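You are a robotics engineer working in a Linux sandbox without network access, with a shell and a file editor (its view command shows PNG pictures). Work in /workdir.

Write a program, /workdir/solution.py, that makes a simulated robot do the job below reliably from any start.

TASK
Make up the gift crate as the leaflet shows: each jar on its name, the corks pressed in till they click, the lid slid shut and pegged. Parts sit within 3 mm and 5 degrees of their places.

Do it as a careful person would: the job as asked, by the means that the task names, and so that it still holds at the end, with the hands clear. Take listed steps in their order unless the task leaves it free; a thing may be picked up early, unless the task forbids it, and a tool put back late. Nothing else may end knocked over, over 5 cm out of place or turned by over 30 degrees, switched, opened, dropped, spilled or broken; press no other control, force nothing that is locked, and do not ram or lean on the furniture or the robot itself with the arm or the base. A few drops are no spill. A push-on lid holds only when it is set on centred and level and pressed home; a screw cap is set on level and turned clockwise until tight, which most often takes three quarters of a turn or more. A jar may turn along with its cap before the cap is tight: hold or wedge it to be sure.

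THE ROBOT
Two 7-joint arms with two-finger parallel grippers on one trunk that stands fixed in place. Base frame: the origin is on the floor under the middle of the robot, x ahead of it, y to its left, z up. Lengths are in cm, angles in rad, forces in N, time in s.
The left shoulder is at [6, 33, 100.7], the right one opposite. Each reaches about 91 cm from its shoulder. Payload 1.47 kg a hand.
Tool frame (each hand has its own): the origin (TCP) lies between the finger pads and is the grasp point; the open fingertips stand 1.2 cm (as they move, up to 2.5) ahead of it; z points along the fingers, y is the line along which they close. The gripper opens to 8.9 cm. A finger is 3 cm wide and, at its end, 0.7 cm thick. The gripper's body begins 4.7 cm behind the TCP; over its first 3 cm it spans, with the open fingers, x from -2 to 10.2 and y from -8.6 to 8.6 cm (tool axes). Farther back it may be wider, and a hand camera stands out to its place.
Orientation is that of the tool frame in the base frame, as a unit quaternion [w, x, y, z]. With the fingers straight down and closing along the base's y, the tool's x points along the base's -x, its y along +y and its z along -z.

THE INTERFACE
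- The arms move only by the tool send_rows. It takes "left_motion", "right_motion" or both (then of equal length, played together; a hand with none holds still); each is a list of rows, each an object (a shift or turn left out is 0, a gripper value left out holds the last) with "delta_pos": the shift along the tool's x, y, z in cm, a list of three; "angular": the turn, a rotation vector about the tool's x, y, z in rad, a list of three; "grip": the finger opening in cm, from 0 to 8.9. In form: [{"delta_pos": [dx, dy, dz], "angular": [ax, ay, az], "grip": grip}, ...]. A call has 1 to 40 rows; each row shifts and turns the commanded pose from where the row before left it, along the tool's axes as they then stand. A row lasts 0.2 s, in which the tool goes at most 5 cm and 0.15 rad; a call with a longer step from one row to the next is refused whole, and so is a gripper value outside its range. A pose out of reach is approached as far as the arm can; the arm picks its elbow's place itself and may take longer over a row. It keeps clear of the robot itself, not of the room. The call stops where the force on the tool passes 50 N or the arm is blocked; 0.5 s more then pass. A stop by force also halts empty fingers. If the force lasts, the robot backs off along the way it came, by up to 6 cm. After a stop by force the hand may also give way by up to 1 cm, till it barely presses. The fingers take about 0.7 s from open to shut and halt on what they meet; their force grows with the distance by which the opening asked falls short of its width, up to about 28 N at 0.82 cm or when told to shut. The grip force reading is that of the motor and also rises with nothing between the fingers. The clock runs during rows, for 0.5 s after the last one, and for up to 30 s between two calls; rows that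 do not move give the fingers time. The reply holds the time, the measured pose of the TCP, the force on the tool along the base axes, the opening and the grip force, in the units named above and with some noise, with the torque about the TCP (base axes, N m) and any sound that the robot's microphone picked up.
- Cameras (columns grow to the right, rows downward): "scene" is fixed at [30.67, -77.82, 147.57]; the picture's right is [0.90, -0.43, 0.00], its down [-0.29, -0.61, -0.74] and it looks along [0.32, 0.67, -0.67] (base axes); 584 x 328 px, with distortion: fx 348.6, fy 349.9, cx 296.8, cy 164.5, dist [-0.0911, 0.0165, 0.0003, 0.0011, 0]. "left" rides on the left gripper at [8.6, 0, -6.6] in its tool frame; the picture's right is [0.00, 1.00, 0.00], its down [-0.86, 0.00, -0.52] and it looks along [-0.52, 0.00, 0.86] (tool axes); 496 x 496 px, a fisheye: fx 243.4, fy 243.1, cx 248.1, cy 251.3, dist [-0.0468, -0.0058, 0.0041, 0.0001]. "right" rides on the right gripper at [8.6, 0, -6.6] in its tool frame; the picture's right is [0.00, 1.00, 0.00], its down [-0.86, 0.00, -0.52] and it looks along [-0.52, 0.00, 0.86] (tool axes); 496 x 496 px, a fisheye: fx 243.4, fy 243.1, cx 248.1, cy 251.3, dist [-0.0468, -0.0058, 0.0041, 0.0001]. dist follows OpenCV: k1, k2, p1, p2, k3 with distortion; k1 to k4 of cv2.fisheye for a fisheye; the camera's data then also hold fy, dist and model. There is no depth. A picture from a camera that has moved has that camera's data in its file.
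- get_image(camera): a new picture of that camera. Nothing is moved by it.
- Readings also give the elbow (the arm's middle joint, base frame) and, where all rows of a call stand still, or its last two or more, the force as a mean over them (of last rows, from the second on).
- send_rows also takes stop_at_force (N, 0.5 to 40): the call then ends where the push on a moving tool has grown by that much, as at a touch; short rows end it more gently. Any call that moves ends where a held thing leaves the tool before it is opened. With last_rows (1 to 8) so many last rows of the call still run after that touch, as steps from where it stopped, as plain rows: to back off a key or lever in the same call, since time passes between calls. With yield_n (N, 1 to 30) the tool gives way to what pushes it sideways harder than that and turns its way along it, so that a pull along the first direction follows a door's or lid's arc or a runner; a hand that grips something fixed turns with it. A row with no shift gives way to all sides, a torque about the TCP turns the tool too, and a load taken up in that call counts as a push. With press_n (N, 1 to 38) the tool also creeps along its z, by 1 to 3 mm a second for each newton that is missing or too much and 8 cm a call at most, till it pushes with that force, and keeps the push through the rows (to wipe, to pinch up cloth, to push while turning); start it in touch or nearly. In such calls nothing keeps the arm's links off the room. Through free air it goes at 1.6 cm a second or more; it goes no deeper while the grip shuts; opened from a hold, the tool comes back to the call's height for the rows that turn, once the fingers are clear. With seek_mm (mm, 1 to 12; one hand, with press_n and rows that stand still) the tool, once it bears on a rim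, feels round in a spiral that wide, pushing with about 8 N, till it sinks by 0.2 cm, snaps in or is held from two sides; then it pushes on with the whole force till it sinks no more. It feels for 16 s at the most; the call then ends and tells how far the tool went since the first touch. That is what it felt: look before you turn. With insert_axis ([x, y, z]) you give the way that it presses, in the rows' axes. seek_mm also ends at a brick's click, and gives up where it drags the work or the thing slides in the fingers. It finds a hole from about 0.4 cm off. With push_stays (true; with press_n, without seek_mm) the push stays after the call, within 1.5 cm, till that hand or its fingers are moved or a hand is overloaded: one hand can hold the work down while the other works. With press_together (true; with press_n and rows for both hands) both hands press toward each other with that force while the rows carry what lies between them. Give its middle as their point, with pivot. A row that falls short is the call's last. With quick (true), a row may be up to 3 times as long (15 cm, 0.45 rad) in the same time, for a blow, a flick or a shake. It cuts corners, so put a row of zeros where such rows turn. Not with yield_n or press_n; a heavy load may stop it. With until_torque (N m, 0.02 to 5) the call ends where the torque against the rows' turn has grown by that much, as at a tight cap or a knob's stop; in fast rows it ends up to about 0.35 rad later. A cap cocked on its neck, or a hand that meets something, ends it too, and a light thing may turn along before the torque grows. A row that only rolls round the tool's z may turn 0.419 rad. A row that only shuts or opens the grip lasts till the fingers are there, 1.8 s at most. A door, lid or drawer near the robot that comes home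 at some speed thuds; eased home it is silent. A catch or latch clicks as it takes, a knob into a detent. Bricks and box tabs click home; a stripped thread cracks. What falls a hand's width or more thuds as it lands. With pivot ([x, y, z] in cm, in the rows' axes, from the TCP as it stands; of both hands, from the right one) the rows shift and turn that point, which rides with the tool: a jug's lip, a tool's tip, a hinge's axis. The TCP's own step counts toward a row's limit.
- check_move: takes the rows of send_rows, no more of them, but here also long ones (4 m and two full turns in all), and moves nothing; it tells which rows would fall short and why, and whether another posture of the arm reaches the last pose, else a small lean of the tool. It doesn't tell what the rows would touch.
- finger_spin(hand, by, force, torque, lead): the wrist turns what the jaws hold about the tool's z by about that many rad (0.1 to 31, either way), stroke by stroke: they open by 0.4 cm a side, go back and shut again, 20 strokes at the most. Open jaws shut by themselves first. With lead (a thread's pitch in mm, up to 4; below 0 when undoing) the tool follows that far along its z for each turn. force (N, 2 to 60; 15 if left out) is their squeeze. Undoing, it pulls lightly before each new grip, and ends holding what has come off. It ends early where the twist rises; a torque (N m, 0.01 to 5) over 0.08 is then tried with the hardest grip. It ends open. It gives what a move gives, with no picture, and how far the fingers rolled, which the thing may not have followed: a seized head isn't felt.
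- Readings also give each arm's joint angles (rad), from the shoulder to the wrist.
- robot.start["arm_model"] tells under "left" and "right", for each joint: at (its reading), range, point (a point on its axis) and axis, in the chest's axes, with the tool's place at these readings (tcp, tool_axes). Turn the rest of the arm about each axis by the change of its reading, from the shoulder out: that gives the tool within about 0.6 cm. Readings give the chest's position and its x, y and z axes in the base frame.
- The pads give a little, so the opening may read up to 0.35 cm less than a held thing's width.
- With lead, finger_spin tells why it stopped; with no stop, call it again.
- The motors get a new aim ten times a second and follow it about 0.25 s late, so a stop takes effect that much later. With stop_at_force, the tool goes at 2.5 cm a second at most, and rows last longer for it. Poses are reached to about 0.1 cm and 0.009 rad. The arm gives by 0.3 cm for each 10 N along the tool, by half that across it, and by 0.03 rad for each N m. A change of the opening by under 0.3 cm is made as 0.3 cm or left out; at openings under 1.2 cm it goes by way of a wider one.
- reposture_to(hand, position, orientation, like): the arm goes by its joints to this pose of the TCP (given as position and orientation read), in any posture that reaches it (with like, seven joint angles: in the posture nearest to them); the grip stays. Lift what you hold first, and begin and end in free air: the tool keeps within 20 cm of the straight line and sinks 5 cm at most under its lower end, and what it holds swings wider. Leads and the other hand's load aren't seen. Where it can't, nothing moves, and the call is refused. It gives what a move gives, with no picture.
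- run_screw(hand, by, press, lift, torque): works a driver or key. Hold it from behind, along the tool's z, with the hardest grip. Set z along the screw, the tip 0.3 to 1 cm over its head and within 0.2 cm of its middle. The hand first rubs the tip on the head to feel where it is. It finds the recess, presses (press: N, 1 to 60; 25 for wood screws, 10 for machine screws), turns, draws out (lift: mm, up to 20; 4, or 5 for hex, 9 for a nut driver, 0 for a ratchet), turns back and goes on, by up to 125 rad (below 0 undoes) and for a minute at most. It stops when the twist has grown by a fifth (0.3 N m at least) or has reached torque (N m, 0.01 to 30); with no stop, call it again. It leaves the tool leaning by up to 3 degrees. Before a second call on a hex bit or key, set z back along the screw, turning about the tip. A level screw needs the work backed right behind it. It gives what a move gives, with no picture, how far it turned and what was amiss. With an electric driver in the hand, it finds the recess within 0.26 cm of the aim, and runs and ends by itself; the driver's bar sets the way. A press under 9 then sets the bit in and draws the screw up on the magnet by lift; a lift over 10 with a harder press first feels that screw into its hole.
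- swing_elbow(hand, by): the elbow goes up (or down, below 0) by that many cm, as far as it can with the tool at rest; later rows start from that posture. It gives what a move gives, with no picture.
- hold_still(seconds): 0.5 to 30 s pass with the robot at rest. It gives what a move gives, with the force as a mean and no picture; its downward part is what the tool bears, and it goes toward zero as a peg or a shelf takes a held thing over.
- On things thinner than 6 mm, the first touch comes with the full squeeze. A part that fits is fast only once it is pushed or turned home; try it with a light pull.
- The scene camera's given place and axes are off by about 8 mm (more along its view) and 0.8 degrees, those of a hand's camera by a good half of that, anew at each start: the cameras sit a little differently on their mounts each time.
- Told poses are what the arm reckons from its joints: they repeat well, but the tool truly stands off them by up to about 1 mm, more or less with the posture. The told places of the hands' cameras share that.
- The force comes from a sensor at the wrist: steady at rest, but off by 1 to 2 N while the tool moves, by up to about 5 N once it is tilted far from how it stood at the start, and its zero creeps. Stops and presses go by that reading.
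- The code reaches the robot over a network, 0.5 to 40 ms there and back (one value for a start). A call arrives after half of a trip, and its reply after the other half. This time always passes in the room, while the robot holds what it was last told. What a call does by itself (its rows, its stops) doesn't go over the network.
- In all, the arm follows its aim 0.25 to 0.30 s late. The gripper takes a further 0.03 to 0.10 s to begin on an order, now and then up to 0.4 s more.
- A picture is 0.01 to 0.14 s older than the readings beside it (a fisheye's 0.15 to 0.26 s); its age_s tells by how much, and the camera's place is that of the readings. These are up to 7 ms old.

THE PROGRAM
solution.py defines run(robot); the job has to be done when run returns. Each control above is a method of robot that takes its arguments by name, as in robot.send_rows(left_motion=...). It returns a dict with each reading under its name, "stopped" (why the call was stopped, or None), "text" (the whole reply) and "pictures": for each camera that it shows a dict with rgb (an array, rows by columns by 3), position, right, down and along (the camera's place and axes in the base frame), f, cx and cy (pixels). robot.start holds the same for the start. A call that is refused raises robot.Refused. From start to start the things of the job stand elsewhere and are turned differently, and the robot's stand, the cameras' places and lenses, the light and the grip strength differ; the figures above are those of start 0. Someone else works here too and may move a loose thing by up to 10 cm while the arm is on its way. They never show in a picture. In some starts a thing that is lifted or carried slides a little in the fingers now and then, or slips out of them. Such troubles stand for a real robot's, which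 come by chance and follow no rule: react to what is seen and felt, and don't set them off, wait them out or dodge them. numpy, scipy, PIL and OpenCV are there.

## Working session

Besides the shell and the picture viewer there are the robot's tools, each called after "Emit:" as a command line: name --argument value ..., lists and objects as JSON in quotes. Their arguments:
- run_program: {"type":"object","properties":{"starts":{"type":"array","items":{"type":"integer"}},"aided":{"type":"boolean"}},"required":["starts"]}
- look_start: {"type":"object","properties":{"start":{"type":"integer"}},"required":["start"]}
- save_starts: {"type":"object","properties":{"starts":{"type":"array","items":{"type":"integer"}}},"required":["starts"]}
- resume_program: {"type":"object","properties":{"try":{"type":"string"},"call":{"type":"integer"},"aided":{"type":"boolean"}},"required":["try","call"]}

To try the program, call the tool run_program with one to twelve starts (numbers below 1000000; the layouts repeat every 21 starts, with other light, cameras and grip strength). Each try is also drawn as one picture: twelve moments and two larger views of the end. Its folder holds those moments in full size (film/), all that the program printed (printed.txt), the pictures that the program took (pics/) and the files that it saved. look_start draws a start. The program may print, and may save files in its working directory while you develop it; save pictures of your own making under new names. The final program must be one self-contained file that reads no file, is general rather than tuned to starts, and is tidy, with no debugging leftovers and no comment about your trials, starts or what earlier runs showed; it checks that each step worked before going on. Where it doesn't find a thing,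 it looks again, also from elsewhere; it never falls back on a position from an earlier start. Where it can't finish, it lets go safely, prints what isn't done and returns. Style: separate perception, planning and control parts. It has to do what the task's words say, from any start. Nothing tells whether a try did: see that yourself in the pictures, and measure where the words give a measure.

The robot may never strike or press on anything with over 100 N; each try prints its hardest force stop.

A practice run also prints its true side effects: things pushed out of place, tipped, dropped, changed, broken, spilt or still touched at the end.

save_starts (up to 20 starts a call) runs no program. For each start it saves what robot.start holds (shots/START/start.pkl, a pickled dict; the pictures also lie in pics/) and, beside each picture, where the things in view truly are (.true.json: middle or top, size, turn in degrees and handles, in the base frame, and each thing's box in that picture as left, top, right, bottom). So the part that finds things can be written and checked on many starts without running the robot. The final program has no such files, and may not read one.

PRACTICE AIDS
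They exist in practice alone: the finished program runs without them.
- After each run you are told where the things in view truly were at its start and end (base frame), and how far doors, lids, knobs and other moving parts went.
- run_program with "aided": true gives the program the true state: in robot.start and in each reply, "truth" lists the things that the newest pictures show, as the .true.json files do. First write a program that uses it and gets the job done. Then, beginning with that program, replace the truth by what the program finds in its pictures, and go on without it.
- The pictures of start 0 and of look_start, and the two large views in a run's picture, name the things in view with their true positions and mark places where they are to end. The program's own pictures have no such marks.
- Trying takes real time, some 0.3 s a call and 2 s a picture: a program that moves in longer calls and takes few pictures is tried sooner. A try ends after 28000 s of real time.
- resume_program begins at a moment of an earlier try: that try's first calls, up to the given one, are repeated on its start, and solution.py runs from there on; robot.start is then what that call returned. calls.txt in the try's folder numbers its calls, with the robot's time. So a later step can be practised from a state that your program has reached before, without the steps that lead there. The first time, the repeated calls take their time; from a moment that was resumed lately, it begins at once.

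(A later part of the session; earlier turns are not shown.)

```bash
cd /workdir && cat src/30_perception.py
```

```text
# ======================================================================================
# Perception
# ======================================================================================

LENS_AXES = np.array([[0.0, -0.85617, -0.5167], [1.0, 0.0, 0.0], [0.0, -0.5167, 0.85617]])


def tone_of(rgb):
    """Two hue ratios and the brightness, all logarithmic."""
    log = np.log(np.asarray(rgb, np.float32) + 12.0)
    return np.stack([log[..., 0] - log[..., 1], log[..., 2] - log[..., 1], log.mean(-1)], -1)


class View:
    """A hand camera's picture, balanced on the table's colour, and where it was taken from."""

    def __init__(self, picture, tcp, opening, mount_error):
        axes = np.stack([picture["right"], picture["down"], picture["along"]], 1)
        self.tool = Frame(tcp, Rotation.from_matrix(axes @ LENS_AXES.T).as_matrix())
        self.focal = np.array([picture["f"], picture["fy"]])
        self.centre = np.array([picture["cx"], picture["cy"]])
        self.dist = np.array(picture["dist"], float)
        self.opening = opening
        self.remount(mount_error)
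        self.rgb = self.balanced(np.asarray(picture["rgb"], np.float32))
        self.smooth = cv2.GaussianBlur(self.rgb, (0, 0), 0.8)
        self.tone = tone_of(self.smooth)

    def remount(self, mount_error):
        self.mount_error = np.array(mount_error)
        self.eye = self.tool @ Frame(LENS, LENS_AXES).nudged(mount_error)

    @staticmethod
    def balanced(rgb):
        red, green, blue = np.moveaxis(rgb, -1, 0)
        table = (blue > 1.2 * red) & (blue > 1.05 * green) & (green > 1.05 * red) & (blue > 55)
        if table.sum() < 1500:
            return rgb
        return rgb * (TABLE_RGB / np.median(rgb[table], 0)).astype(np.float32)

    def spread(self, angle):
        a2, k = angle * angle, self.dist
        return 1 + a2 * (k[0] + a2 * (k[1] + a2 * (k[2] + a2 * k[3])))

    def project(self, points):
        q = self.eye.local(points)
        radius = np.hypot(q[..., 0], q[..., 1]) + 1e-9
        angle = np.minimum(np.arctan2(radius, q[..., 2]), 1.6)
        return q[..., :2] * (angle * self.spread(angle) / radius)[..., None] * self.focal + self.centre

    def sees(self, points, blockers=(), margin=0.1):
        """Which points are inside the picture and clear of the gripper and of the blockers."""
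        middle = (np.array(self.rgb.shape[1::-1]) - 1) / 2
        seen = np.linalg.norm(self.project(points) - middle, axis=-1) < middle[0] - 10
        seen &= self.eye.local(points)[..., 2] > 0
        gripper = [solid.placed(self.tool).grown(margin) for solid in gripper_solids(self.opening)]
        for solid in gripper + self.between(blockers, points):
            seen[seen] = ~solid.hides(self.eye.p, points[seen])
        return seen

    def between(self, solids, points):
        """Those of the solids that may stand between the camera and the points."""
        rays = unit(points.reshape(-1, 3) - self.eye.p)
        ahead = unit(rays.mean(0))
        width = np.arccos(np.clip((rays @ ahead).min(), -1, 1))
        kept = []
        for solid in solids:
            way = solid.frame.p - self.eye.p
            size = np.arcsin(min(1.0, np.linalg.norm(solid.half) / np.linalg.norm(way)))
            if np.arccos(np.clip(unit(way) @ ahead, -1, 1)) < width + size or size > 1.5:
                kept.append(solid)
        return kept

    def likeness(self, colour):
        """How like a colour each pixel is, from 0 to 1."""
        rgb, spread = COLOURS[colour]
        off = (self.tone - tone_of(rgb)) / np.array(spread, np.float32)
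        return np.exp(-0.25 * (off ** 2).sum(-1) ** 1.5)

    def lookup(self, image, pixels):
        flat = pixels.reshape(-1, pixels.shape[-2] if pixels.ndim > 2 else 1, 2).astype(np.float32)
        return cv2.remap(image, flat, None, cv2.INTER_LINEAR).reshape(pixels.shape[:-1] + image.shape[2:])

    def sample(self, image, points):
        return self.lookup(image, self.project(points))


def search(view, shape, base, centre, reach, yaws=(0.0,), count=1, blockers=()):
    """The likeliest upright places of a shape standing at height base, as (score, frame)."""
    low, high = base + np.array(shape.heights)
    cell = 0.1 if np.ptp(shape.plan, axis=0).min() < 5 else 0.2
    half = reach + shape.radius + 5.0
    axis = np.arange(-half, half, cell)
    ground = np.stack(np.broadcast_arrays(centre[0] + axis[:, None], centre[1] + axis, high), -1)
    coarse = ground[::3, ::3]
    seen = np.kron(view.sees(coarse, blockers, 0.3), np.ones((3, 3)))[:len(axis), :len(axis)].astype(np.float32)
    own = view.sample(view.likeness(shape.colour), ground)
    contrast = ndimage.gaussian_filter(own - view.sample(view.likeness("table"), ground), 0.8)

    stride = 2 if shape.radius < 13 else 3
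    near = np.hypot(axis[:, None], axis) <= reach
    if shape is not CRATE:
        near &= ndimage.maximum_filter(own * seen, 3 if cell < 0.2 else 15) > 0.4
    seeds = ground[::stride, ::stride, :2][near[::stride, ::stride]].astype(np.float32)
    if not len(seeds):
        return []

    rim, normals = plan_samples(shape.plan)
    inset = min(0.45, np.ptp(shape.plan, axis=0).min() / 2)
    eye, shrink = view.eye.p[:2], (view.eye.p[2] - high) / (view.eye.p[2] - low)
    scores = []
    for yaw in yaws:
        r = turn_z(yaw)[:2, :2]
        top, outward = seeds[:, None] + rim @ r.T, normals @ r.T
        slide = (eye - top) * (1 - shrink)
        edge = top + slide * ((slide * outward).sum(-1, keepdims=True) > 0)
        inner, outer = (tuple(np.moveaxis(np.clip((edge + outward * step - ground[0, 0, :2]) / cell + 0.5,
                                                  0, len(axis) - 1).astype(int), -1, 0)) for step in (-inset, 0.4))
        weight = seen[inner] * seen[outer]
        scores.append((weight * (contrast[inner] - contrast[outer])).sum(1) / (1.4 * weight.sum(1) + 0.6 * len(rim)))
    best, which = np.max(scores, 0), np.argmax(scores, 0)
    found = []
    while len(found) < count and best.max() > 0:
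        k = best.argmax()
        frame = Frame.upright(*seeds[k], base, yaws[which[k]])
        found.append((float(best[k]), frame))
        offsets = np.abs((seeds - seeds[k]) @ frame.R[:2, :2])
        best = np.where((offsets < np.ptp(shape.plan, axis=0) * 0.7 + (0, 1.2 * (not shape.round))).all(1), 0, best)
    return found


def plan_samples(plan):
    """Points along a plan's border with their outward normals; short sides get several too."""
    points, normals = [], []
    for a, b in zip(plan, np.roll(plan, -1, 0)):
        count = 1 if len(plan) > 8 else max(4, int(np.linalg.norm(b - a) / 1.8))
        points += [a + (b - a) * (k + 0.5) / count for k in range(count)]
        normals += [unit(b - a)[::-1] * (1, -1)] * count
    return np.array(points), np.array(normals)


class Matches:
    """Contour points of a shape in one view, each with the edge found across it."""

    def __init__(self, view, shape, frame, reach, blockers=(), contours=None):
        self.view = view
        eye = frame.local(view.eye.p)
        hiders = list(blockers) + [solid.placed(frame).grown(-0.24 if shape.round else -0.14) for solid in shape.solids]
        parts = [(np.zeros((0, 3)), np.zeros((0, 2)), np.zeros((0, 2)), np.zeros(0))]
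        for contour in contours or shape.contours:
            points, ways = contour.trace(eye, min(0.45, shape.radius / 8))
            world = frame(points)
            seen = view.sees(world + 0.05 * unit(view.eye.p - world), hiders)
            if seen.sum() < (0.8 * len(points) if contour.spot else 1):
                continue
            pixels = view.project(world[seen])
            along = unit(view.project(frame(points[seen] + 0.02 * ways[seen])) - pixels)
            normals = along[:, ::-1] * (1, -1)
            offsets, strength = find_edges(view, pixels, normals, contour.colours, reach)
            if contour.spot and reach < 4:
                offsets -= np.median(offsets)
            parts.append((points[seen], pixels + normals * offsets[:, None], normals, strength))
        self.points, self.targets, self.normals, strength = (np.concatenate(column) for column in zip(*parts))
        self.weights = np.clip(strength / 6.0, 0.0, 1.0)

    def misses(self, frame):
        """Distance in pixels of each contour point from its edge."""
        return ((self.view.project(frame(self.points)) - self.targets) * self.normals).sum(1)

    def agreeing(self, frame):
        return (np.abs(self.misses(frame)) < 1.3) & (self.weights > 0.4)


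def find_edges(view, pixels, normals, colours, reach):
    """Where along each normal the picture changes most from the inner to the outer colour, and how sharply.

    Without colours any sharp change counts, as shadows and glare turn the contrast either way.
    With the same colour on both sides it is a thin dark line that is sought.
    """
    steps = np.arange(-reach - 3, reach + 3.1, 0.5)
    across = pixels[:, None] + normals[:, None] * steps[:, None]
    profile = sum(view.lookup(view.rgb, across + normals[:, None, ::-1] * (k, -k)) for k in (-1.2, 0, 1.2)) / 3
    slope = -2 * ndimage.gaussian_filter1d(profile, 1.8, axis=1, order=1)
    if colours is None:
        drop = np.linalg.norm(slope, axis=-1) * 70 / (profile.mean((1, 2))[:, None] + 40) - 2.0
    elif colours[0] == colours[1]:
        drop = 8 * ndimage.gaussian_filter1d(profile.mean(-1), 2.0, axis=1, order=2)
    else:
        inside, outside = (np.array(COLOURS[name][0], float) for name in colours)
        change = unit(inside - outside)
        if colours[1] == "table":
            change = unit(change - 0.75 * (change @ unit(outside)) * unit(outside))
        drop = slope @ change
    favoured = np.minimum(drop, 0.3 * drop + 8) * np.exp(-0.5 * (steps / (1.2 * reach)) ** 2)
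    k, rows = favoured[:, 6:-6].argmax(1) + 6, np.arange(len(pixels))
    k += np.argmax([drop[rows, k + j] for j in range(-2, 3)], 0) - 2
    a, b, c = (drop[rows, k + j] for j in (-1, 0, 1))
    peak = (b >= a) & (b >= c)
    return steps[k] + 0.25 * np.where(peak, (a - c) / np.minimum(a - 2 * b + c, -1e-6), 0), b * peak


def snap(view, contours, frame, about, spans, blockers=()):
    """Tries a grid of shifts and turns, and gives the pose that lays the contours on the sharpest edges.

    A span is (axis, reach, step): axes 0-2 shift and 3-5 turn, along and about `about`.
    """
    traces = [contour.trace(frame.local(view.eye.p), 0.3) for contour in contours]
    points, ways = (np.vstack(column) for column in zip(*traces))
    seen = view.sees(frame(points), blockers)
    if seen.sum() < 8:
        return frame
    points, ways = frame(points[seen]), ways[seen] @ frame.R.T
    normals = unit(view.project(points + 0.02 * ways) - view.project(points))[:, ::-1] * (1, -1)
    axes, reaches, _ = (list(column) for column in zip(*spans))
    grid = np.array(list(product(*(np.arange(-reach, 1.01 * reach, step) for _, reach, step in spans))))
    steps = np.zeros((len(grid), 6))
    steps[:, axes] = grid
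    scores = []
    for part in np.array_split(steps, 1 + len(steps) // 4000):
        pixels = view.project(about(turned(about.local(points), turn(part[:, 3:])) + part[:, None, :3]))
        inner, outer = (view.lookup(view.smooth, pixels + side * normals) for side in (-1.0, 1.0))
        sharpness = np.linalg.norm(inner - outer, axis=-1) / ((inner + outer).mean(-1) + 80)
        scores.append(np.minimum(sharpness, 0.1 + 0.1 * sharpness).mean(1))
    best = (np.concatenate(scores) * (1 - 0.1 * ((grid / reaches) ** 2).sum(1))).argmax()
    return about.nudged(steps[best]) @ about.inverse() @ frame


class Fit:
    """A shape's pose fitted to the edges in views, moving only along the given freedoms.

    A freedom is (axis, spread): axes 0-2 shift and 3-5 turn it, about and along `about`.
    """

    def __init__(self, views, shape, frame, freedoms, blockers=(), reaches=(9, 5, 3, 2), about=None, contours=None):
        about = about or Frame(frame.p)
        axes, spreads = (np.array(column) for column in zip(*freedoms))
        rest = about.inverse() @ frame

        def posed(x):
            step = np.zeros(6)
            step[axes] = x
            return about.nudged(step) @ rest

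        def residuals(x):
            pose = posed(x)
            return np.concatenate([m.misses(pose) * m.weights for m in matches] + [x / spreads])

        x = np.zeros(len(axes))
        for reach in reaches:
            matches = [Matches(view, shape, posed(x), reach, blockers, contours) for view in views]
            result = least_squares(residuals, x, loss="cauchy", f_scale=max(0.6, reach / 4), x_scale=spreads / 10,
                                   max_nfev=15)
            x = result.x
        self.frame = posed(x)
        agreeing = np.concatenate([m.agreeing(self.frame) for m in matches])
        self.count = int(agreeing.sum())
        self.share = self.count / max(len(agreeing), 1)
        rows = result.jac[np.r_[agreeing, np.ones(len(axes), bool)]]
        self.doubt = np.sqrt(np.diag(np.linalg.pinv(rows.T @ rows)))


def sliding(shape):
    """The freedoms of a shape that stands on something level."""
    return [(0, 2.0), (1, 2.0)] + ([] if shape.round else [(5, 0.3)])


def fit_standing(view, shape, frame, reach, blockers=()):
    """Fits a thing that stands on something level, within about `reach` of the frame."""
    if shape.round:
        frame = snap(view, shape.contours, frame, Frame(frame.p), [(0, reach, 0.07), (1, reach, 0.07)], blockers)
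    return Fit([view], shape, frame, sliding(shape), blockers, (2, 2) if shape.round else (9, 5, 3, 2))


def fit_held(view, shape, frame, tool, blockers):
    """Fits a thing between the fingers, where it can only slide along the pads and swivel on them."""
    spans = [(0, 0.72, 0.12), (2, 0.96, 0.12), (4, 0.21, min(0.03, 0.15 / shape.radius))]
    frame = snap(view, shape.silhouette, frame, tool, spans, blockers)
    return Fit([view], shape, frame, [(0, 0.5), (2, 0.5), (4, 0.1)], blockers, (3, 2), tool, shape.silhouette)


def fit_floating(view, frame):
    """Fits the crate with the freedoms that take up a camera's unknown mount error."""
    fits = [Fit([view], CRATE, frame.raised(dz), sliding(CRATE) + [(2, 1.5), (3, 0.03), (4, 0.03)], (), (20, 12, 6, 3, 2))
            for dz in (0.0, -0.8, 0.8)]
    return max(fits, key=lambda fit: fit.count)


def calibrate(views, frames, table=None):
    """The camera's mount error and the crate's frame, from the name dots seen from several sides.

    Also gives the share of the dots' edges that agree, which is low if the crate moved meanwhile.
    The table's height, where it has been felt, steadies the result.
    """
    dots = name_dots()
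    x = np.r_[views[0].mount_error, frames[0].p, frames[0].yaw]

    def residuals(x):
        for view in views:
            view.remount(x[:6])
        crate = Frame.upright(*x[6:])
        felt = np.full(25, 0.0 if table is None else (x[8] - table) / 0.05)
        return np.concatenate([m.misses(crate) * m.weights for m in matches] + [x[:3] / 0.7, x[3:6] / 0.008, felt])

    for reach in (3, 2, 2):
        matches = [Matches(view, CRATE, frame, reach, contours=dots) for view, frame in zip(views, frames)]
        x = least_squares(residuals, x, loss="soft_l1", f_scale=0.5, x_scale="jac").x
        residuals(x)
        frames = [Frame.upright(*x[6:])] * len(views)
    share = min((m.agreeing(frames[0]).sum() / max(len(m.points), 48) for m in matches))
    return x[:6], frames[0], share


def find_leaflet(view):
    """The frame of the leaflet's foot: the near border of the large white patch behind the kit."""
    xs, ys = np.arange(70, 115, 0.25), np.arange(-55, 55, 0.25)
    ground = np.stack(np.broadcast_arrays(xs[:, None], ys, TABLE_TOP), -1)
    tone = view.sample(view.tone, ground) - tone_of(COLOURS["salt"][0])
    white = (np.abs(tone[..., :2]).max(-1) < 0.12) & (tone[..., 2] > -0.3)
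    patches, count = ndimage.label(ndimage.binary_closing(white, iterations=2))
    if not count:
        return None
    points = ground[patches == 1 + np.bincount(patches.ravel())[1:].argmax()][:, None, :2].astype(np.float32)
    corners = cv2.approxPolyDP(cv2.convexHull(points), 0.7, True)[:, 0]
    sides = np.roll(corners, -1, 0) - corners
    k = sides[:, 1].argmin()
    if not 34 < np.linalg.norm(sides[k]) < 50:
        return None
    return Frame.upright(*(corners[k] + sides[k] / 2), TABLE_TOP, heading(sides[k]))


def is_hollow_yellow(view, frame):
    """Tells the open saffron jar from the capped honey jar, by the shading and hue of its top."""
    top = np.vstack([ring(radius, OPEN_HEIGHT + 0.5, 24) for radius in (0.4, 0.8, 1.2)])
    tone = view.sample(view.tone, frame(top))
    shading = np.subtract(*np.percentile(tone[:, 2], (85, 15)))
    return (min(shading, 0.3) - 0.13) / 0.07 > (np.median(tone[:, 0]) - 0.14) / 0.025


def is_gone(view, shape, frame, blockers):
    """Whether the view shows bare table where a thing's top should be."""
    rim, normals = plan_samples(shape.plan)
    points = frame(np.c_[rim - 0.4 * normals, np.full(len(rim), shape.heights[1])])
    seen = view.sees(points, blockers, 0.4)
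    return seen.sum() >= 8 and (view.sample(view.likeness("table"), points[seen]) > 0.5).mean() > 0.35
```

```bash
cd /workdir && cat src/35_scene.py
```

```text
class Thing:
    """A part of the kit and where it was last seen; once packed, it rides with the crate."""

    def __init__(self, name, shape, frame):
        self.name, self.shape = name, shape
        self.stand_at(frame)

    @property
    def packed(self):
        return self.carrier is not None

    @property
    def frame(self):
        return self.carrier.frame @ self.local if self.packed else self.local

    def set(self, frame, carrier=None):
        self.carrier, self.lost = carrier, False
        self.local = carrier.frame.inverse() @ frame if carrier else frame

    def stand_at(self, frame):
        """Notes that it was found upright, in its stand if it has one."""
        self.set(frame)
        self.stand = [solid.placed(frame) for solid in self.shape.stand]

    def solids(self):
        return [solid.placed(self.frame) for solid in self.shape.solids]


class Scene:
    """What is known of the table: the kit's parts and what else stands on it."""

    def __init__(self):
        self.things, self.fixtures = [], []
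        self.crate = self.held = None

    def add(self, name, shape, frame):
        self.things.append(Thing(name, shape, frame))
        return self.things[-1]

    def of(self, *shapes):
        return [thing for thing in self.things if thing.shape in shapes]

    def loose(self, *shapes):
        return [thing for thing in self.of(*shapes) if not thing.packed]

    def resting(self, without=None):
        return [thing for thing in self.things if thing not in (without, self.held) and not thing.lost]

    def solids(self, without=None):
        stands = [solid for thing in self.things for solid in thing.stand]
        return self.fixtures + stands + [solid for thing in self.resting(without) for solid in thing.solids()]

    def cork_on(self, jar):
        return next((cork for cork in self.of(CORK)
                     if cork.packed and np.linalg.norm((cork.frame.p - jar.frame.p)[:2]) < 1.5), None)

    def spot(self, view, shape, centre, reach, yaws, count=1, without=None):
        """Where things of a shape that aren't known yet stand in a view, the surest first."""
        riders = [thing for thing in self.things if without and thing.carrier is without]
        others = [thing for thing in self.resting(without) if thing not in riders]
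        blockers = [solid for thing in others for solid in thing.solids()]
        found = []
        for score, frame in search(view, shape, TABLE_TOP + shape.lift, centre, reach, yaws, count + 2, blockers):
            if len(found) == count or score < shape.min_score or any(crowds(shape, frame, other) for other in others):
                continue
            if shape.colour in ("honey", "saffron") and is_hollow_yellow(view, frame) != (shape.colour == "saffron"):
                continue
            load = [solid.placed(frame @ thing.local) for thing in riders for solid in thing.shape.solids]
            fit = fit_standing(view, shape, frame, 0.6, blockers + load)
            if fit.share > 0.6 and fit.doubt[:2].max() < 0.2:
                found.append(fit.frame)
        return found

    def track(self, view, thing, reach=0.6):
        """Fits a thing anew near where it was; tells whether the view shows it there."""
        blockers = self.solids(thing) + (self.held.solids() if self.held else [])
        fit = fit_standing(view, thing.shape, thing.frame, reach, blockers)
        if fit.share < 0.62 or fit.count < 15 or fit.doubt[:2].max() > (0.05 if thing is self.crate else 0.2):
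            return False
        thing.set(fit.frame, thing.carrier)
        return True

    def missing(self, view):
        """The free-standing things that the view shows to have been moved away."""
        return [thing for thing in self.resting()
                if not thing.packed and thing.shape.width > 1 and np.linalg.norm(thing.frame.p - view.eye.p) < 35
                and is_gone(view, thing.shape, thing.frame, self.solids(thing))]


def footprint(shape, frame):
    plan = shape.plan + np.sign(shape.plan) * (0.0, 0.8 * (shape.width < 1))
    return frame(np.c_[plan, np.zeros(len(plan))])[:, :2].astype(np.float32)


def crowds(shape, frame, thing):
    """Whether a shape at this frame would share its place with a thing."""
    plans = footprint(shape, frame), footprint(thing.shape, thing.frame)
    return cv2.intersectConvexConvex(*plans)[0] > 0.25 * min(map(cv2.contourArea, plans))
```

```bash
cd /workdir && cat src/40_planning.py
```

```text
# ======================================================================================
# Planning
# ======================================================================================

LEANS = np.radians(np.arange(0, 46, 5))
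YAWS = np.radians(np.arange(-120, 120.1, 7.5))
PAD_SHIFTS = (-0.8, -0.4, 0.0, 0.4, 0.8)
GRASP_SLACK, RELEASE_SLACK = 1.4, 0.4    # how much wider than the thing the fingers stand
HEADROOM = 0.12                          # kept between the gripper and what lies under it
CARRY_GAP = 1.2                          # kept around the gripper and its load on their way
EASY_REACH = 70.5                        # from a shoulder, with the fingers straight down
PARKED = {side: Frame((58.0, y, 96.0), tool_axes(0.0, 0.1)) for side, y in zip(SIDES, (42.0, -42.0))}


class Relief:
    """How high things stand over each spot of the table, each widened by a margin."""

    CELL, CORNER, SIZE = 0.05, np.array([40.0, -75.0]), np.array([1400, 2800])

    def __init__(self, solids, margin, ground=TABLE_TOP):
        self.heights = np.full(self.SIZE, ground, np.float32)
        tops = [solid.corners()[:, 2].max() for solid in solids]
        for k in np.argsort(tops):
            cells = (solids[k].grown(margin).corners()[:, :2] - self.CORNER) / self.CELL
            outline = cv2.convexHull(np.round(cells[:, ::-1] * 16).astype(np.int32))
            cv2.fillConvexPoly(self.heights, outline, float(max(tops[k], ground)), shift=4)

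    def room(self, points):
        """How far each set of points could go down before it meets something; below 0 it is in it."""
        cells = np.clip(((points[..., :2] - self.CORNER) / self.CELL + 0.5).astype(int), 0, self.SIZE - 1)
        return (points[..., 2] - self.heights[cells[..., 0], cells[..., 1]]).min(-1)


def tool_at(tips, axes, opening):
    """The tool's pose that puts the middle of its fingertips at a point."""
    return Frame(tips - axes[:, 2] * tip_ahead(opening), axes)


def within_reach(side, p, axes, rise=0.0):
    """Whether the arm gets to these poses, and also as far above them."""
    aimed = np.arctan2(axes[..., 1, 0], axes[..., 0, 0]) - bearing(side, np.reshape(p, (-1, 3))[0])
    furthest = np.maximum(stretch(side, p, axes), stretch(side, p + UP * rise, axes))
    return (furthest <= MAX_STRETCH) & (np.abs(wrap(aimed)) < np.radians(135))


def viewpoint(scene, side, point, height, yaw=None, back=0.0):
    """A pose with the camera over a point, or as near to that as the arm and the room allow."""
    ahead = bearing(side, point)
    yaw = ahead / 2 if yaw is None else yaw
    relief = Relief(scene.solids(), CARRY_GAP)
    for retreat in np.arange(back, back + 30.0, 2.0):
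        lens = point + UP * height - retreat * turn_z(ahead if retreat > back else yaw)[:, 0]
        for lean in np.radians(np.arange(10, 46, 5)) + min(0.4, np.arctan2(retreat, height)):
            axes = tool_axes(yaw, min(lean, 0.8))
            pose = Frame(lens - axes @ LENS, axes)
            pose = pose.raised(max(0.0, CARRY_GAP - relief.room(pose(hand_points(0.0, WIDE_OPEN)))))
            if within_reach(side, pose.p, axes) and pose.p[2] < lens[2] + 2.0:
                return pose
    return PARKED[side]


def side_viewpoint(side, tool, point):
    """A pose from which one hand's camera sees, across the other's fingers, what they hold at a point."""
    outward = 1 if side == "left" else -1
    azimuths = outward * np.radians(np.arange(85, 166, 10))
    for azimuth in sorted(azimuths, key=lambda a: abs(wrap(a - heading(tool.R[:, 1]), np.pi)) + 0.5 * abs(abs(a) - 2.0)):
        axes = tool_axes(wrap(azimuth + np.pi), 0.9)
        pose = Frame(point + turn_z(azimuth) @ (18.0, 0.0, 14.0) - axes @ LENS, axes)
        if within_reach(side, pose.p, axes):
            return pose
    return None


def calibration_poses(side, point):
    """Poses that aim the camera at a point with the tool turned in several ways."""
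    sign, poses = 1 if side == "right" else -1, []
    for distance, *angles in ((28, 10, 28, 0), (23, 10, 42, 0), (23, 90, 15, -15), (23, -65, 20, 20), (21, 0, 12, 0)):
        axes = tool_axes(*np.radians(angles) * (sign, 1, sign))
        pose = Frame(point - axes @ (LENS + distance * LENS_AXIS), axes)
        while stretch(side, pose.p, axes) > MAX_STRETCH:
            pose = pose.shifted(-turn_z(bearing(side, point))[:, 0])
        poses.append(pose)
    return poses


def hand_points(*openings):
    """The gripper's edge points in its tool frame, for each of the openings."""
    return np.vstack([gripper_points(opening) + UP * tip_ahead(opening) for opening in openings])


def pose_between(a, b, share, side):
    """Poses blend by position, yaw, lean and roll, so that what is held upright stays upright."""
    c = pose_numbers(a, side) * (1 - share) + pose_numbers(b, side) * share
    return Frame(c[:3], tool_axes(*c[3:]))


def pose_numbers(pose, side):
    angles, ahead = tool_angles(pose.R), bearing(side, pose.p)
    angles[0] = ahead + wrap(angles[0] - ahead)
    return np.r_[pose.p, angles]


def route(scene, side, start, goal, points):
    """Poses that take the tool, with these points on it, up, across and down to the goal.

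    A long way stays above the tallest part throughout, since any of them may be moved into it.
    """
    far = np.linalg.norm((goal.p - start.p)[:2]) > 8.0
    relief = Relief(scene.solids(), CARRY_GAP, TABLE_TOP + (RIM - 0.6) * far)
    poses = [pose_between(start, goal, share, side) for share in np.linspace(0, 1, 40)]
    rooms = np.array([relief.room(pose(points)) for pose in poses])
    if rooms.min() > CARRY_GAP - 0.1:
        return [goal]
    height = max(pose.p[2] + CARRY_GAP - room for pose, room in zip(poses, rooms))
    return [pose.raised(height - pose.p[2]) for pose in (start, goal) if pose.p[2] < height] + [goal]


class Option:
    """One way of doing something: a hand, what it costs, and the particulars by name."""

    def __init__(self, cost, side, **particulars):
        self.cost, self.side = cost, side
        self.__dict__.update(particulars)


class Berth:
    """Where an upright round thing is taken from or set down, and the room there for the fingers."""

    def __init__(self, scene, thing, foot, opening, margins, offsets=((0.0, 0.0),), max_drop=0.0):
        self.top = foot.p + UP * thing.shape.heights[1]
        self.yaws = YAWS + wrap(foot.yaw, np.pi / 2)
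        self.offsets = np.c_[offsets, np.zeros(len(offsets))] @ foot.R.T
        self.width, self.max_drop = thing.shape.width, max_drop
        self.rise = TABLE_TOP + RIM + CARRY_GAP - foot.p[2]
        self.points = gripper_points(opening) + UP * (tip_ahead(opening) - tip_ahead(self.width))
        self.reliefs = [Relief(scene.solids(without=thing), margin) for margin in margins]

    def best(self, side, lean, shift, depths):
        """For each depth of grip the lowest cost, with its yaw, offset and drop."""
        axes = tool_axes(self.yaws, lean)
        tips = self.top - shift * axes[:, :, 0]
        able = within_reach(side, tips - axes[:, :, 2] * tip_ahead(self.width), axes, self.rise)
        if not able.any():
            return [None] * len(depths)
        yaws = self.yaws[able]
        points = (turned(self.points, axes[able]) + tips[able, None]) + self.offsets[:, None, None]
        room = np.array([relief.room(points) for relief in self.reliefs]) - HEADROOM
        aside = np.linalg.norm(self.offsets, axis=1)
        base = (np.arange(len(self.reliefs))[:, None, None] * 0.7 + (0.6 * (aside > 0.15) + 1.5 * aside)[:, None]
                + 0.25 * np.abs(yaws - bearing(side, self.top) / 2))
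        found = []
        for depth in depths:
            drop = np.maximum(depth - room, 0.0)
            costs = np.where(drop <= self.max_drop, base + 3.0 * drop, np.inf)
            m, o, y = np.unravel_index(costs.argmin(), costs.shape)
            found.append(Option(costs[m, o, y], side, yaw=yaws[y], offset=self.offsets[o], drop=drop[m, o, y])
                         if np.isfinite(costs[m, o, y]) else None)
        return found


def source_berth(scene, thing, frame):
    slack = RELEASE_SLACK + 0.3 if thing.packed else GRASP_SLACK
    berth = Berth(scene, thing, frame, thing.shape.width + slack, (0.12,) if thing.packed else (0.6, 0.25))
    berth.opening = thing.shape.width + slack
    return berth


def plan_transfer(source, target, depths, sides=SIDES):
    """The cheapest way to take a round thing at one berth and set it down upright at another."""
    best = None
    for side, lean, shift in product(sides, LEANS, PAD_SHIFTS):
        if best and best.cost < 0.8 * lean + 0.8 * shift ** 2 - 0.5:
            continue
        takes = source.best(side, lean, shift, depths)
        puts = target.best(side, lean, shift, depths) if any(takes) else ()
        for depth, take, put in zip(depths, takes, puts):
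            middle = shift + depth * np.sin(lean) / 2
            if take and put and abs(middle) < 0.9:
                cost = take.cost + put.cost + 0.8 * lean + 1.2 * middle ** 2 + 1.5 * (depths[0] / depth - 1)
                if best is None or cost < best.cost:
                    best = Option(cost, side, lean=lean, shift=shift, depth=depth, opening=source.opening,
                                  take=take, put=put)
    return best


def plan_move(scene, thing, foot, depths, offsets, max_drop):
    """A round thing's way to a foot; if a hand must first leave it at a spot on the table, also that spot."""
    source = source_berth(scene, thing, thing.frame)
    target = Berth(scene, thing, foot, thing.shape.width + RELEASE_SLACK, (0.25, 0.12), offsets, max_drop)
    direct = plan_transfer(source, target, depths)
    if direct and direct.cost < 3.0:
        return direct, None
    for spot in free_spots(scene, thing, np.array([57.0, 0.0, TABLE_TOP]))[:12:3]:
        relay = source_berth(scene, thing, Frame(spot))
        first, second = plan_transfer(source, relay, depths), plan_transfer(relay, target, depths)
        if direct and second and second.cost > direct.cost - 1.2:
            break
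        if first and second:
            return first, spot
    return direct, None


def round_grasp(shape, foot, plan, yaw):
    """The tool's pose for a planned grip on a round thing standing at foot."""
    axes = tool_axes(yaw, plan.lean)
    return tool_at(foot + UP * (shape.heights[1] - plan.depth) - plan.shift * axes[:, 0], axes, shape.width)


def plan_rigid(scene, thing, grips, journeys, width, opening):
    """The cheapest hand, grip and journey for a thing that is taken in one of a few set ways.

    Grips are (cost, tool pose in the thing's frame), journeys (cost, frames that the thing goes through).
    """
    reliefs = [Relief(scene.solids(without=thing), margin) for margin in (0.5, 0.2)]
    points = hand_points(width, opening)
    options = sorted((Option(a + b, side, grip=grip, journey=journey, opening=opening)
                      for (a, grip), (b, journey), side in product(grips, journeys, SIDES)), key=lambda o: o.cost)
    for relief in reliefs:
        for option in options:
            poses = [frame @ option.grip for frame in (thing.frame, thing.frame.raised(RIM + 1), *option.journey)]
            if all(within_reach(option.side, pose.p, pose.R) and relief.room(pose(points)) > 0 for pose in poses):
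                return option
    return None


def edge_grips(top, yaws, width, depth, leans=LEANS[:8]):
    """Grips from above on an edge, with the lowest corner of the fingertips at this depth."""
    return [(lean, tool_at(top - UP * (depth - 1.5 * np.sin(lean)), tool_axes(yaw, lean), width))
            for yaw, lean in product(yaws, leans)]


def plan_divider(scene, divider, seat):
    """The divider is as long as the crate is wide inside, so it goes in askew and is then turned square."""
    long = divider.shape is LONG_DIVIDER
    grips = [(cost + 0.05 * abs(along), grip) for along in ((0.0, 3.2, -3.2, 6.4, -6.4) if long else (3.0, -3.0))
             for cost, grip in edge_grips(np.array([along, 0, DIVIDER_HEIGHT]), (0.0, np.pi), 0.3, 1.8)]
    journeys = []
    for flip, skew in product((0.0, np.pi), np.radians((17, -17) if long else (28, -28))):
        down = scene.crate.frame @ seat @ Frame.upright(0, 0, 0, flip)
        square = down.raised(GUIDE_TOP + 0.8 - FLOOR)
        askew = square @ Frame.upright(0, 0, 0, skew)
        turning = abs(wrap(down.yaw + skew - divider.frame.yaw))
        journeys.append((0.3 * turning, [askew.raised(RIM + 0.7 - GUIDE_TOP), askew, square, down]))
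    return plan_rigid(scene, divider, grips, journeys, 0.3, 2.0)


LID_SHUT = Frame((HOLES[0][0] - BAR_X, 0.0, SILL))
LID_TRAVEL = 27.2     # from where its leading edge is level with the crate's low end


def plan_lid(scene, lid):
    grips = [(cost + 0.1 * abs(along), grip) for along in (0.0, 2.0, -2.0)
             for cost, grip in edge_grips(np.array([BAR_X, along, BAR_TOP]), (np.pi / 2, -np.pi / 2), 1.6, 1.35)]
    outs = (8.0, 0.0) if lid.packed else (LID_TRAVEL + 2, 8.0, 0.0)
    journey = [scene.crate.frame @ LID_SHUT.shifted((out, 0, 0.2)) for out in outs]
    return plan_rigid(scene, lid, grips, [(0.0, journey)], 1.6, 3.4)


def plan_touch(side, tips, yaw):
    """Shut fingers at a point, as upright as the reach allows."""
    for lean in LEANS:
        pose = tool_at(tips, tool_axes(yaw, lean), 0.0)
        if within_reach(side, pose.p, pose.R, 5.0):
            return pose
    return None


def plan_drag(scene):
    """Draws the crate by its front wall to where both arms work in it with ease; None if that gains little."""
    crate = scene.crate
    loose = [thing for thing in scene.resting(crate) if not thing.packed]

    def strain(frame):
        """How far the crate's ends are beyond easy reach, and how much it crowds the loose things."""
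        ends = frame([(-1.5 * PITCH, 0, 0), (1.5 * PITCH, 0, 0)])
        total = max(0.0, *(np.linalg.norm((end - SHOULDER[side])[:2]) - EASY_REACH for end, side in zip(ends, SIDES)))
        for thing in loose:
            plan = frame.local(thing.frame(thing.shape.underside))[:, :2]
            gap = np.linalg.norm(plan - np.clip(plan, CRATE.plan.min(0), CRATE.plan.max(0)), axis=1).min()
            total += 3.0 * max(0.0, (4.2 if thing.shape.width < 1 else 1.5) - gap)
        return total

    now, options = strain(crate.frame), []
    if now <= 1.0:
        return None
    for dx, dy, turning in product(np.arange(4, -12.1, -1.0), np.arange(-6, 6.1, 1.5), (0.0, -0.08, 0.08, -0.16, 0.16)):
        way = [Frame(crate.frame.p + k * np.array([dx, dy, 0]), turn_z(crate.frame.yaw + k * turning))
               for k in np.linspace(0, 1, 9)]
        gain = now - strain(way[-1])
        if gain > 1.0:
            options.append((0.25 * np.hypot(dx, dy) + 4 * abs(turning) - gain, way))
    relief = Relief([solid for thing in loose for solid in thing.solids()] + scene.fixtures
                    + [solid for thing in scene.things for solid in thing.stand], 0.8)
    grips = edge_grips(np.array([0.0, -6.8, RIM]), (0.0, np.pi), 0.8, 1.2, LEANS)
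    for _, way in sorted(options, key=lambda option: option[0]):
        counts = [np.sum(relief.room(frame.raised(0.1)(CRATE.underside)[:, None]) < 0) for frame in way]
        if counts[-1] == 0 and max(counts) <= counts[0]:
            return plan_rigid(scene, crate, grips, [(0.0, way[-1:])], 0.8, 2.2)
    return None


def plan_press(scene, thing, opening, way):
    """Sets the fingertips on a round thing's top, to press it down and perhaps draw it along a way.

    Leaning fingers bear with their rear corner, which goes as near the middle as the walls allow.
    """
    top, points = thing.frame.p + UP * thing.shape.heights[1], hand_points(opening)
    relief = Relief(scene.solids(thing), 0.2)
    options = [Option(lean + 0.3 * behind + 0.1 * abs(yaw - bearing(side, top) / 2) + 0.02 * abs(bearing(side, top)),
                      side, yaw=yaw, lean=lean, behind=behind)
               for side, lean, yaw, behind in product(SIDES, LEANS[:8], YAWS[::2], (0.2, 0.6, 1.0))]
    for option in sorted(options, key=lambda o: o.cost):
        axes = tool_axes(option.yaw, option.lean)
        corner = 1.5 * axes[:, 0] - option.behind * turn_z(option.yaw)[:, 0]
        option.pose = tool_at(top + corner * (option.lean > 0), axes, opening)
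        if (within_reach(option.side, option.pose.p, axes, 4.0)
                and min(relief.room(option.pose(points) + shift) for shift in (0.0, way)) > 0.1):
            return option
    return None


def free_spots(scene, thing, near):
    """Places on the table with room all round for a thing and the fingers, the nearest first."""
    relief = Relief(scene.solids(without=thing), 0.0)
    disc = np.vstack([ring(radius, 0.1, 40) for radius in np.arange(0.5, 4.6, 0.25)])
    spots = [np.array([x, y, TABLE_TOP]) for x, y in product(np.arange(54.0, 80.0, 1.5), np.arange(-36.0, 40.0, 1.5))]
    return sorted((spot for spot in spots if relief.room(disc + spot) > 0), key=lambda spot: np.linalg.norm(spot - near))
```

```bash
cd /workdir && cat src/50_control.py src/55_survey.py
```

```text
# ======================================================================================
# Control
# ======================================================================================

class Mishap(Exception):
    """A try at a step went wrong; the step may be tried again."""


def need(result, otherwise):
    if not result:
        raise Mishap(otherwise)
    return result


class Hand:
    """Moves one arm and keeps its latest readings."""

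    def __init__(self, robot, side, scene):
        self.robot, self.side, self.scene = robot, side, scene
        self.reply = robot.start
        self.mount_error = np.zeros(6)
        self.height_error = 0.0
        self.hold = None         # the frame of what it carries, in the tool frame
        self.held_width = 0.0
        self.clicks = 0          # how many clicks were heard during its moves
        self.aimed = self.pose   # the commanded pose, which the next rows go on from

    def reading(self, name):
        return self.reply[f"{self.side}_{name}"]

    @property
    def pose(self):
        w, x, y, z = self.reading("orientation")
        return Frame(self.reading("position"), Rotation.from_quat([x, y, z, w]).as_matrix()).raised(-self.height_error)

    @property
    def opening(self):
        return max(0.0, float(self.reading("grip_width")))

    def call(self, control, **arguments):
        try:
            self.reply = getattr(self.robot, control)(**arguments)
        except self.robot.Refused as refusal:
            raise Mishap(f"a move of the {self.side} arm was refused: {refusal}") from refusal
        self.aimed = self.pose
        self.clicks += bool(re.search(r"heard:.*(snap|click)", self.reply["text"]))
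        if self.hold:
            self.follow_load()

    def follow_load(self):
        thing = self.scene.held
        thing.set(self.pose @ self.hold)
        if "left the tool" in (self.reply["stopped"] or "") or self.opening < max(self.held_width - 0.5, 0.12):
            thing.lost, self.hold, self.scene.held = True, None, None
            raise Mishap(f"the {thing.name} slipped out of the fingers")

    def send(self, rows, goal=None, **options):
        """Plays the rows, which lead to the goal if one is given; tells whether they ran to their end."""
        for first in range(0, len(rows), 40):
            self.call("send_rows", **{f"{self.side}_motion": rows[first:first + 40]}, **options)
            if self.reply["stopped"]:
                return False
        if goal and np.linalg.norm(goal.p - self.pose.p) < 0.3:
            self.aimed = pose_between(goal, self.pose, 0.25, self.side)
        return True

    def rows_through(self, poses, pace, turn_pace=0.135):
        """Rows from the present pose through the given ones, easing in and out of each leg."""
        rows, here = [], self.aimed
        for goal in poses:
            start, span = here, pose_numbers(goal, self.side) - pose_numbers(here, self.side)
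            length = max(np.linalg.norm(span[:3]) / pace, np.linalg.norm(span[3:]) / turn_pace)
            count = int(np.ceil(length)) + (2 if length > 1 else 0) or 1
            weights = np.minimum(1.0, np.minimum(np.arange(count) + 1, count - np.arange(count)) / 2.5)
            for share in np.cumsum(weights) / weights.sum():
                there = pose_between(start, goal, share, self.side)
                step = here.inverse() @ there
                rows.append({"delta_pos": step.p.tolist(), "angular": turn_vector(step.R).tolist()})
                here = there
        return rows

    def move(self, *poses, pace=4.0, grip=None):
        """Goes through the poses; what it is left short by, as after a push, is made up for."""
        for legs in (poses, poses[-1:]):
            rows = self.rows_through(legs, pace) + [{}, {}]
            if grip is not None:
                rows[0]["grip"] = float(grip)
            need(self.send(rows, poses[-1]), f"the {self.side} arm was stopped")
            if not 0.3 < np.linalg.norm(self.pose.p - poses[-1].p) < 3.5:
                break

    def rise(self, height, pace=1.0):
        self.move(self.aimed.raised(height), pace=pace)

    def travel(self, goal, grip=None):
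        """Goes to a pose over everything that stands in the way."""
        points = hand_points(self.opening, self.opening if grip is None else grip)
        if self.hold:
            points = np.vstack([points, self.hold(self.scene.held.shape.underside)])
        *lift, goal = route(self.scene, self.side, self.pose, goal, points)
        if grip is not None and lift and self.opening < grip - 0.3:
            self.move(lift.pop(0))
        self.move(*lift, goal, pace=2.5 if self.hold else 4.0, grip=grip)
        if np.linalg.norm(self.pose.p - goal.p) > 0.6:
            self.reposture(goal)

    def creep(self, goal, force=5.0, pace=0.3, turn_pace=0.04):
        """Goes slowly till it is there or touches something; tells whether it got there."""
        return self.send(self.rows_through([goal], pace, turn_pace) + [{}], goal, stop_at_force=force)

    def press(self, force, seconds=2.0, drag=None, **options):
        """Pushes straight down with a force, then drags sideways if asked; starts in touch or nearly."""
        rows = [{} for _ in range(int(seconds / 0.2))]
        if drag is not None:
            rows += self.rows_through([self.aimed.shifted(drag)], 0.08) + [{}, {}]
        self.send(rows, press_n=force, insert_axis=(-self.pose.R[2]).tolist(), **options)

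    def grip(self, opening):
        self.send([{"grip": float(opening)}, {}], self.aimed)

    def reposture(self, pose):
        """Goes to a pose with the elbow up and the shoulder well inside its range."""
        sign = 1 if self.side == "right" else -1
        ahead = bearing(self.side, pose.p)
        like = [sign * ahead, 0.4, 0.0, 1.8, 0.0, 0.9, sign * wrap(ahead - tool_angles(pose.R)[0])]
        x, y, z, w = Rotation.from_matrix(pose.R).as_quat()
        self.call("reposture_to", hand=self.side, position=pose.raised(self.height_error).p.tolist(),
                  orientation=[w, x, y, z], like=like)

    def park(self):
        if np.linalg.norm(self.pose.p - PARKED[self.side].p) > 2:
            self.travel(PARKED[self.side])

    def look(self, pose=None, grip=None):
        if pose:
            self.travel(pose, grip)
        picture = self.robot.get_image(camera=self.side)["pictures"][self.side]
        return View(picture, self.pose.p, self.opening, self.mount_error)

    def look_at(self, point, height=22.0, yaw=None, back=0.0):
        return self.look(viewpoint(self.scene, self.side, point, height, yaw, back), None if self.hold else WIDE_OPEN)


class Arms:
    """The two hands, which mostly work one at a time."""

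    def __init__(self, robot, scene):
        self.hands = {side: Hand(robot, side, scene) for side in SIDES}

    def other(self, hand):
        return next(other for other in self.hands.values() if other is not hand)

    def use(self, side):
        """The hand on one side, with the other one out of its way."""
        self.other(self.hands[side]).park()
        return self.hands[side]

    def nearer(self, point):
        return self.use("left" if point[1] > 4 else "right")
# ======================================================================================
# Looking around: moves the cameras and keeps the scene up to date
# ======================================================================================

LOOKOUTS = [("right", 70, -5), ("right", 57, -6), ("right", 58, -32), ("right", 76, -36), ("right", 58, -46),
            ("left", 58, 18), ("left", 74, 20), ("left", 62, 34), ("left", 80, 34), ("left", 84, 8)]


class Surveyor:
    def __init__(self, arms, scene):
        self.arms, self.scene = arms, scene
        self.views = {}

    def find(self, shape, near, count=1, yaw=0.0, without=None):
        """Frames of things of a shape, looked for from one lookout after another, the nearest first."""
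        yaws = (0.0,) if shape.round else yaw + np.radians(np.arange(-45, 46, 2.5))
        lookouts = sorted(LOOKOUTS, key=lambda lookout: np.hypot(*(np.array(lookout[1:]) - near[:2])))
        for turned_by, (side, x, y) in product((None, 0.7), lookouts):
            key, point = (turned_by, side, x, y), np.array([x, y, TABLE_TOP])
            if key not in self.views:
                self.views[key] = self.arms.use(side).look_at(point, 27.0 if shape.radius > 13 else 24.0, turned_by)
            for frame in self.scene.spot(self.views[key], shape, point, 17.0, yaws, count, without):
                yield frame
                count -= 1
            if not count:
                return
        raise Mishap(f"a {shape.colour} part is nowhere to be seen")

    def find_again(self, thing):
        self.views = {}
        thing.stand_at(next(self.find(thing.shape, thing.frame.p, 1, thing.frame.yaw, thing)))

    def locate(self, thing, hand=None):
        """Looks at a thing from above; it is searched for if it has gone, and so are its neighbours."""
        hand = self.arms.use(hand.side) if hand else self.arms.nearer(thing.frame.p)
        view = hand.look_at(thing.frame.p, 22.0)
        moved = [] if not thing.lost and self.scene.track(view, thing) else [thing]
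        moved += [other for other in self.scene.missing(view) if other is not thing]
        for other in moved:
            other.lost = True
        for other in moved:
            self.find_again(other)
        return view

    def check_hold(self, hand):
        """Sees whether what a hand carries has slid in its fingers; only the lid shows well to its own camera."""
        thing, blockers = self.scene.held, self.scene.solids()
        if thing.shape is LID:
            view = hand.look()
        else:
            watcher = self.arms.other(hand)
            pose = side_viewpoint(watcher.side, hand.pose, thing.frame.p)
            if not pose:
                return
            view = watcher.look(pose, WIDE_OPEN)
            blockers += [solid.placed(hand.pose).grown(0.15) for solid in gripper_solids(hand.opening)]
        fit = fit_held(view, thing.shape, thing.frame, hand.pose, blockers)
        slide = np.linalg.norm(fit.frame(thing.shape.underside) - thing.frame(thing.shape.underside), axis=1).max()
        if fit.share > 0.6 and fit.doubt[2] < 0.05 and slide > 0.25:
            hand.hold = hand.pose.inverse() @ fit.frame
            thing.set(fit.frame)

    def calibrate(self, side):
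        """Finds how the camera sits on the hand, and how high the hand truly is over the table."""
        hand, crate = self.arms.use(side), self.scene.crate
        yaws, views, frames = np.radians(np.arange(-140, -39, 3)), [], []
        for k in range(6):
            view = hand.look(calibration_poses(side, crate.frame.p + UP)[k - 1]) if k else hand.look_at(crate.frame.p, 28.0)
            for _, frame in search(view, CRATE, TABLE_TOP, crate.frame.p, 12.0 if k else 20.0, yaws):
                fit = fit_floating(view, frame)
                if fit.share > 0.75 and fit.count > 150:
                    views, frames = views + [view], frames + [fit.frame]
                    crate.set(Frame.upright(*fit.frame.p[:2], TABLE_TOP, fit.frame.yaw))
        need(len(views) >= 5, "the crate is in too few views")
        _, frame, share = calibrate(views, frames)
        need(share > 0.7, "the crate moved between the views")
        touch = need(plan_touch(side, frame((0.0, -6.8, RIM)), frame.yaw + np.pi / 2), "the crate is out of reach")
        touch = touch.shifted(touch.R[:, 0] * 1.5 * (touch.R[2, 0] > 0.01))
        hand.travel(touch.raised(2.0), grip=0.0)
        felt = hand.creep(touch.raised(0.5)) and not hand.creep(touch.raised(-0.6), 3.0, 0.08)
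        table = frame.p[2] + hand.pose.p[2] - touch.p[2]
        hand.move(touch.raised(3.0))
        need(felt, "the crate's rim is not where it was seen")
        hand.mount_error, frame, share = calibrate(views, [frame] * len(views), table)
        hand.height_error += table - TABLE_TOP
        hand.aimed = hand.pose
        crate.set(Frame.upright(*frame.p[:2], TABLE_TOP, frame.yaw))

    def survey(self):
        """Finds the leaflet, which is in the arms' way, and every part of the kit."""
        scene, self.views = self.scene, {}
        scene.things, scene.fixtures = [scene.crate], []
        for height, yaw in ((30.0, 0.0), (34.0, -0.4), (26.0, 0.4)):
            foot = find_leaflet(self.arms.use("left").look_at(scene.crate.frame.p, height, yaw, 1.0))
            if foot:
                scene.fixtures = [solid.placed(foot) for solid in leaflet_solids()]
                break
        parts = [(f"{name} jar", JARS[name], (76 if name in BACK_ROW else 70, 24), 1, 0.0) for name in CELLS]
        parts += [("cork", CORK, (58, 22), 4, 0.0), ("lid", LID, (76, -36), 1, -np.pi / 2),
                  ("long divider", LONG_DIVIDER, (57, -6), 1, -np.pi / 2),
                  ("short divider", SHORT_DIVIDER, (58, -32), 3, 0.0), ("peg", PEG, (58, -46), 2, 0.0)]
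        for name, shape, near, count, yaw in parts:
            for frame in self.find(shape, near, count, yaw):
                scene.add(name, shape, frame)
```

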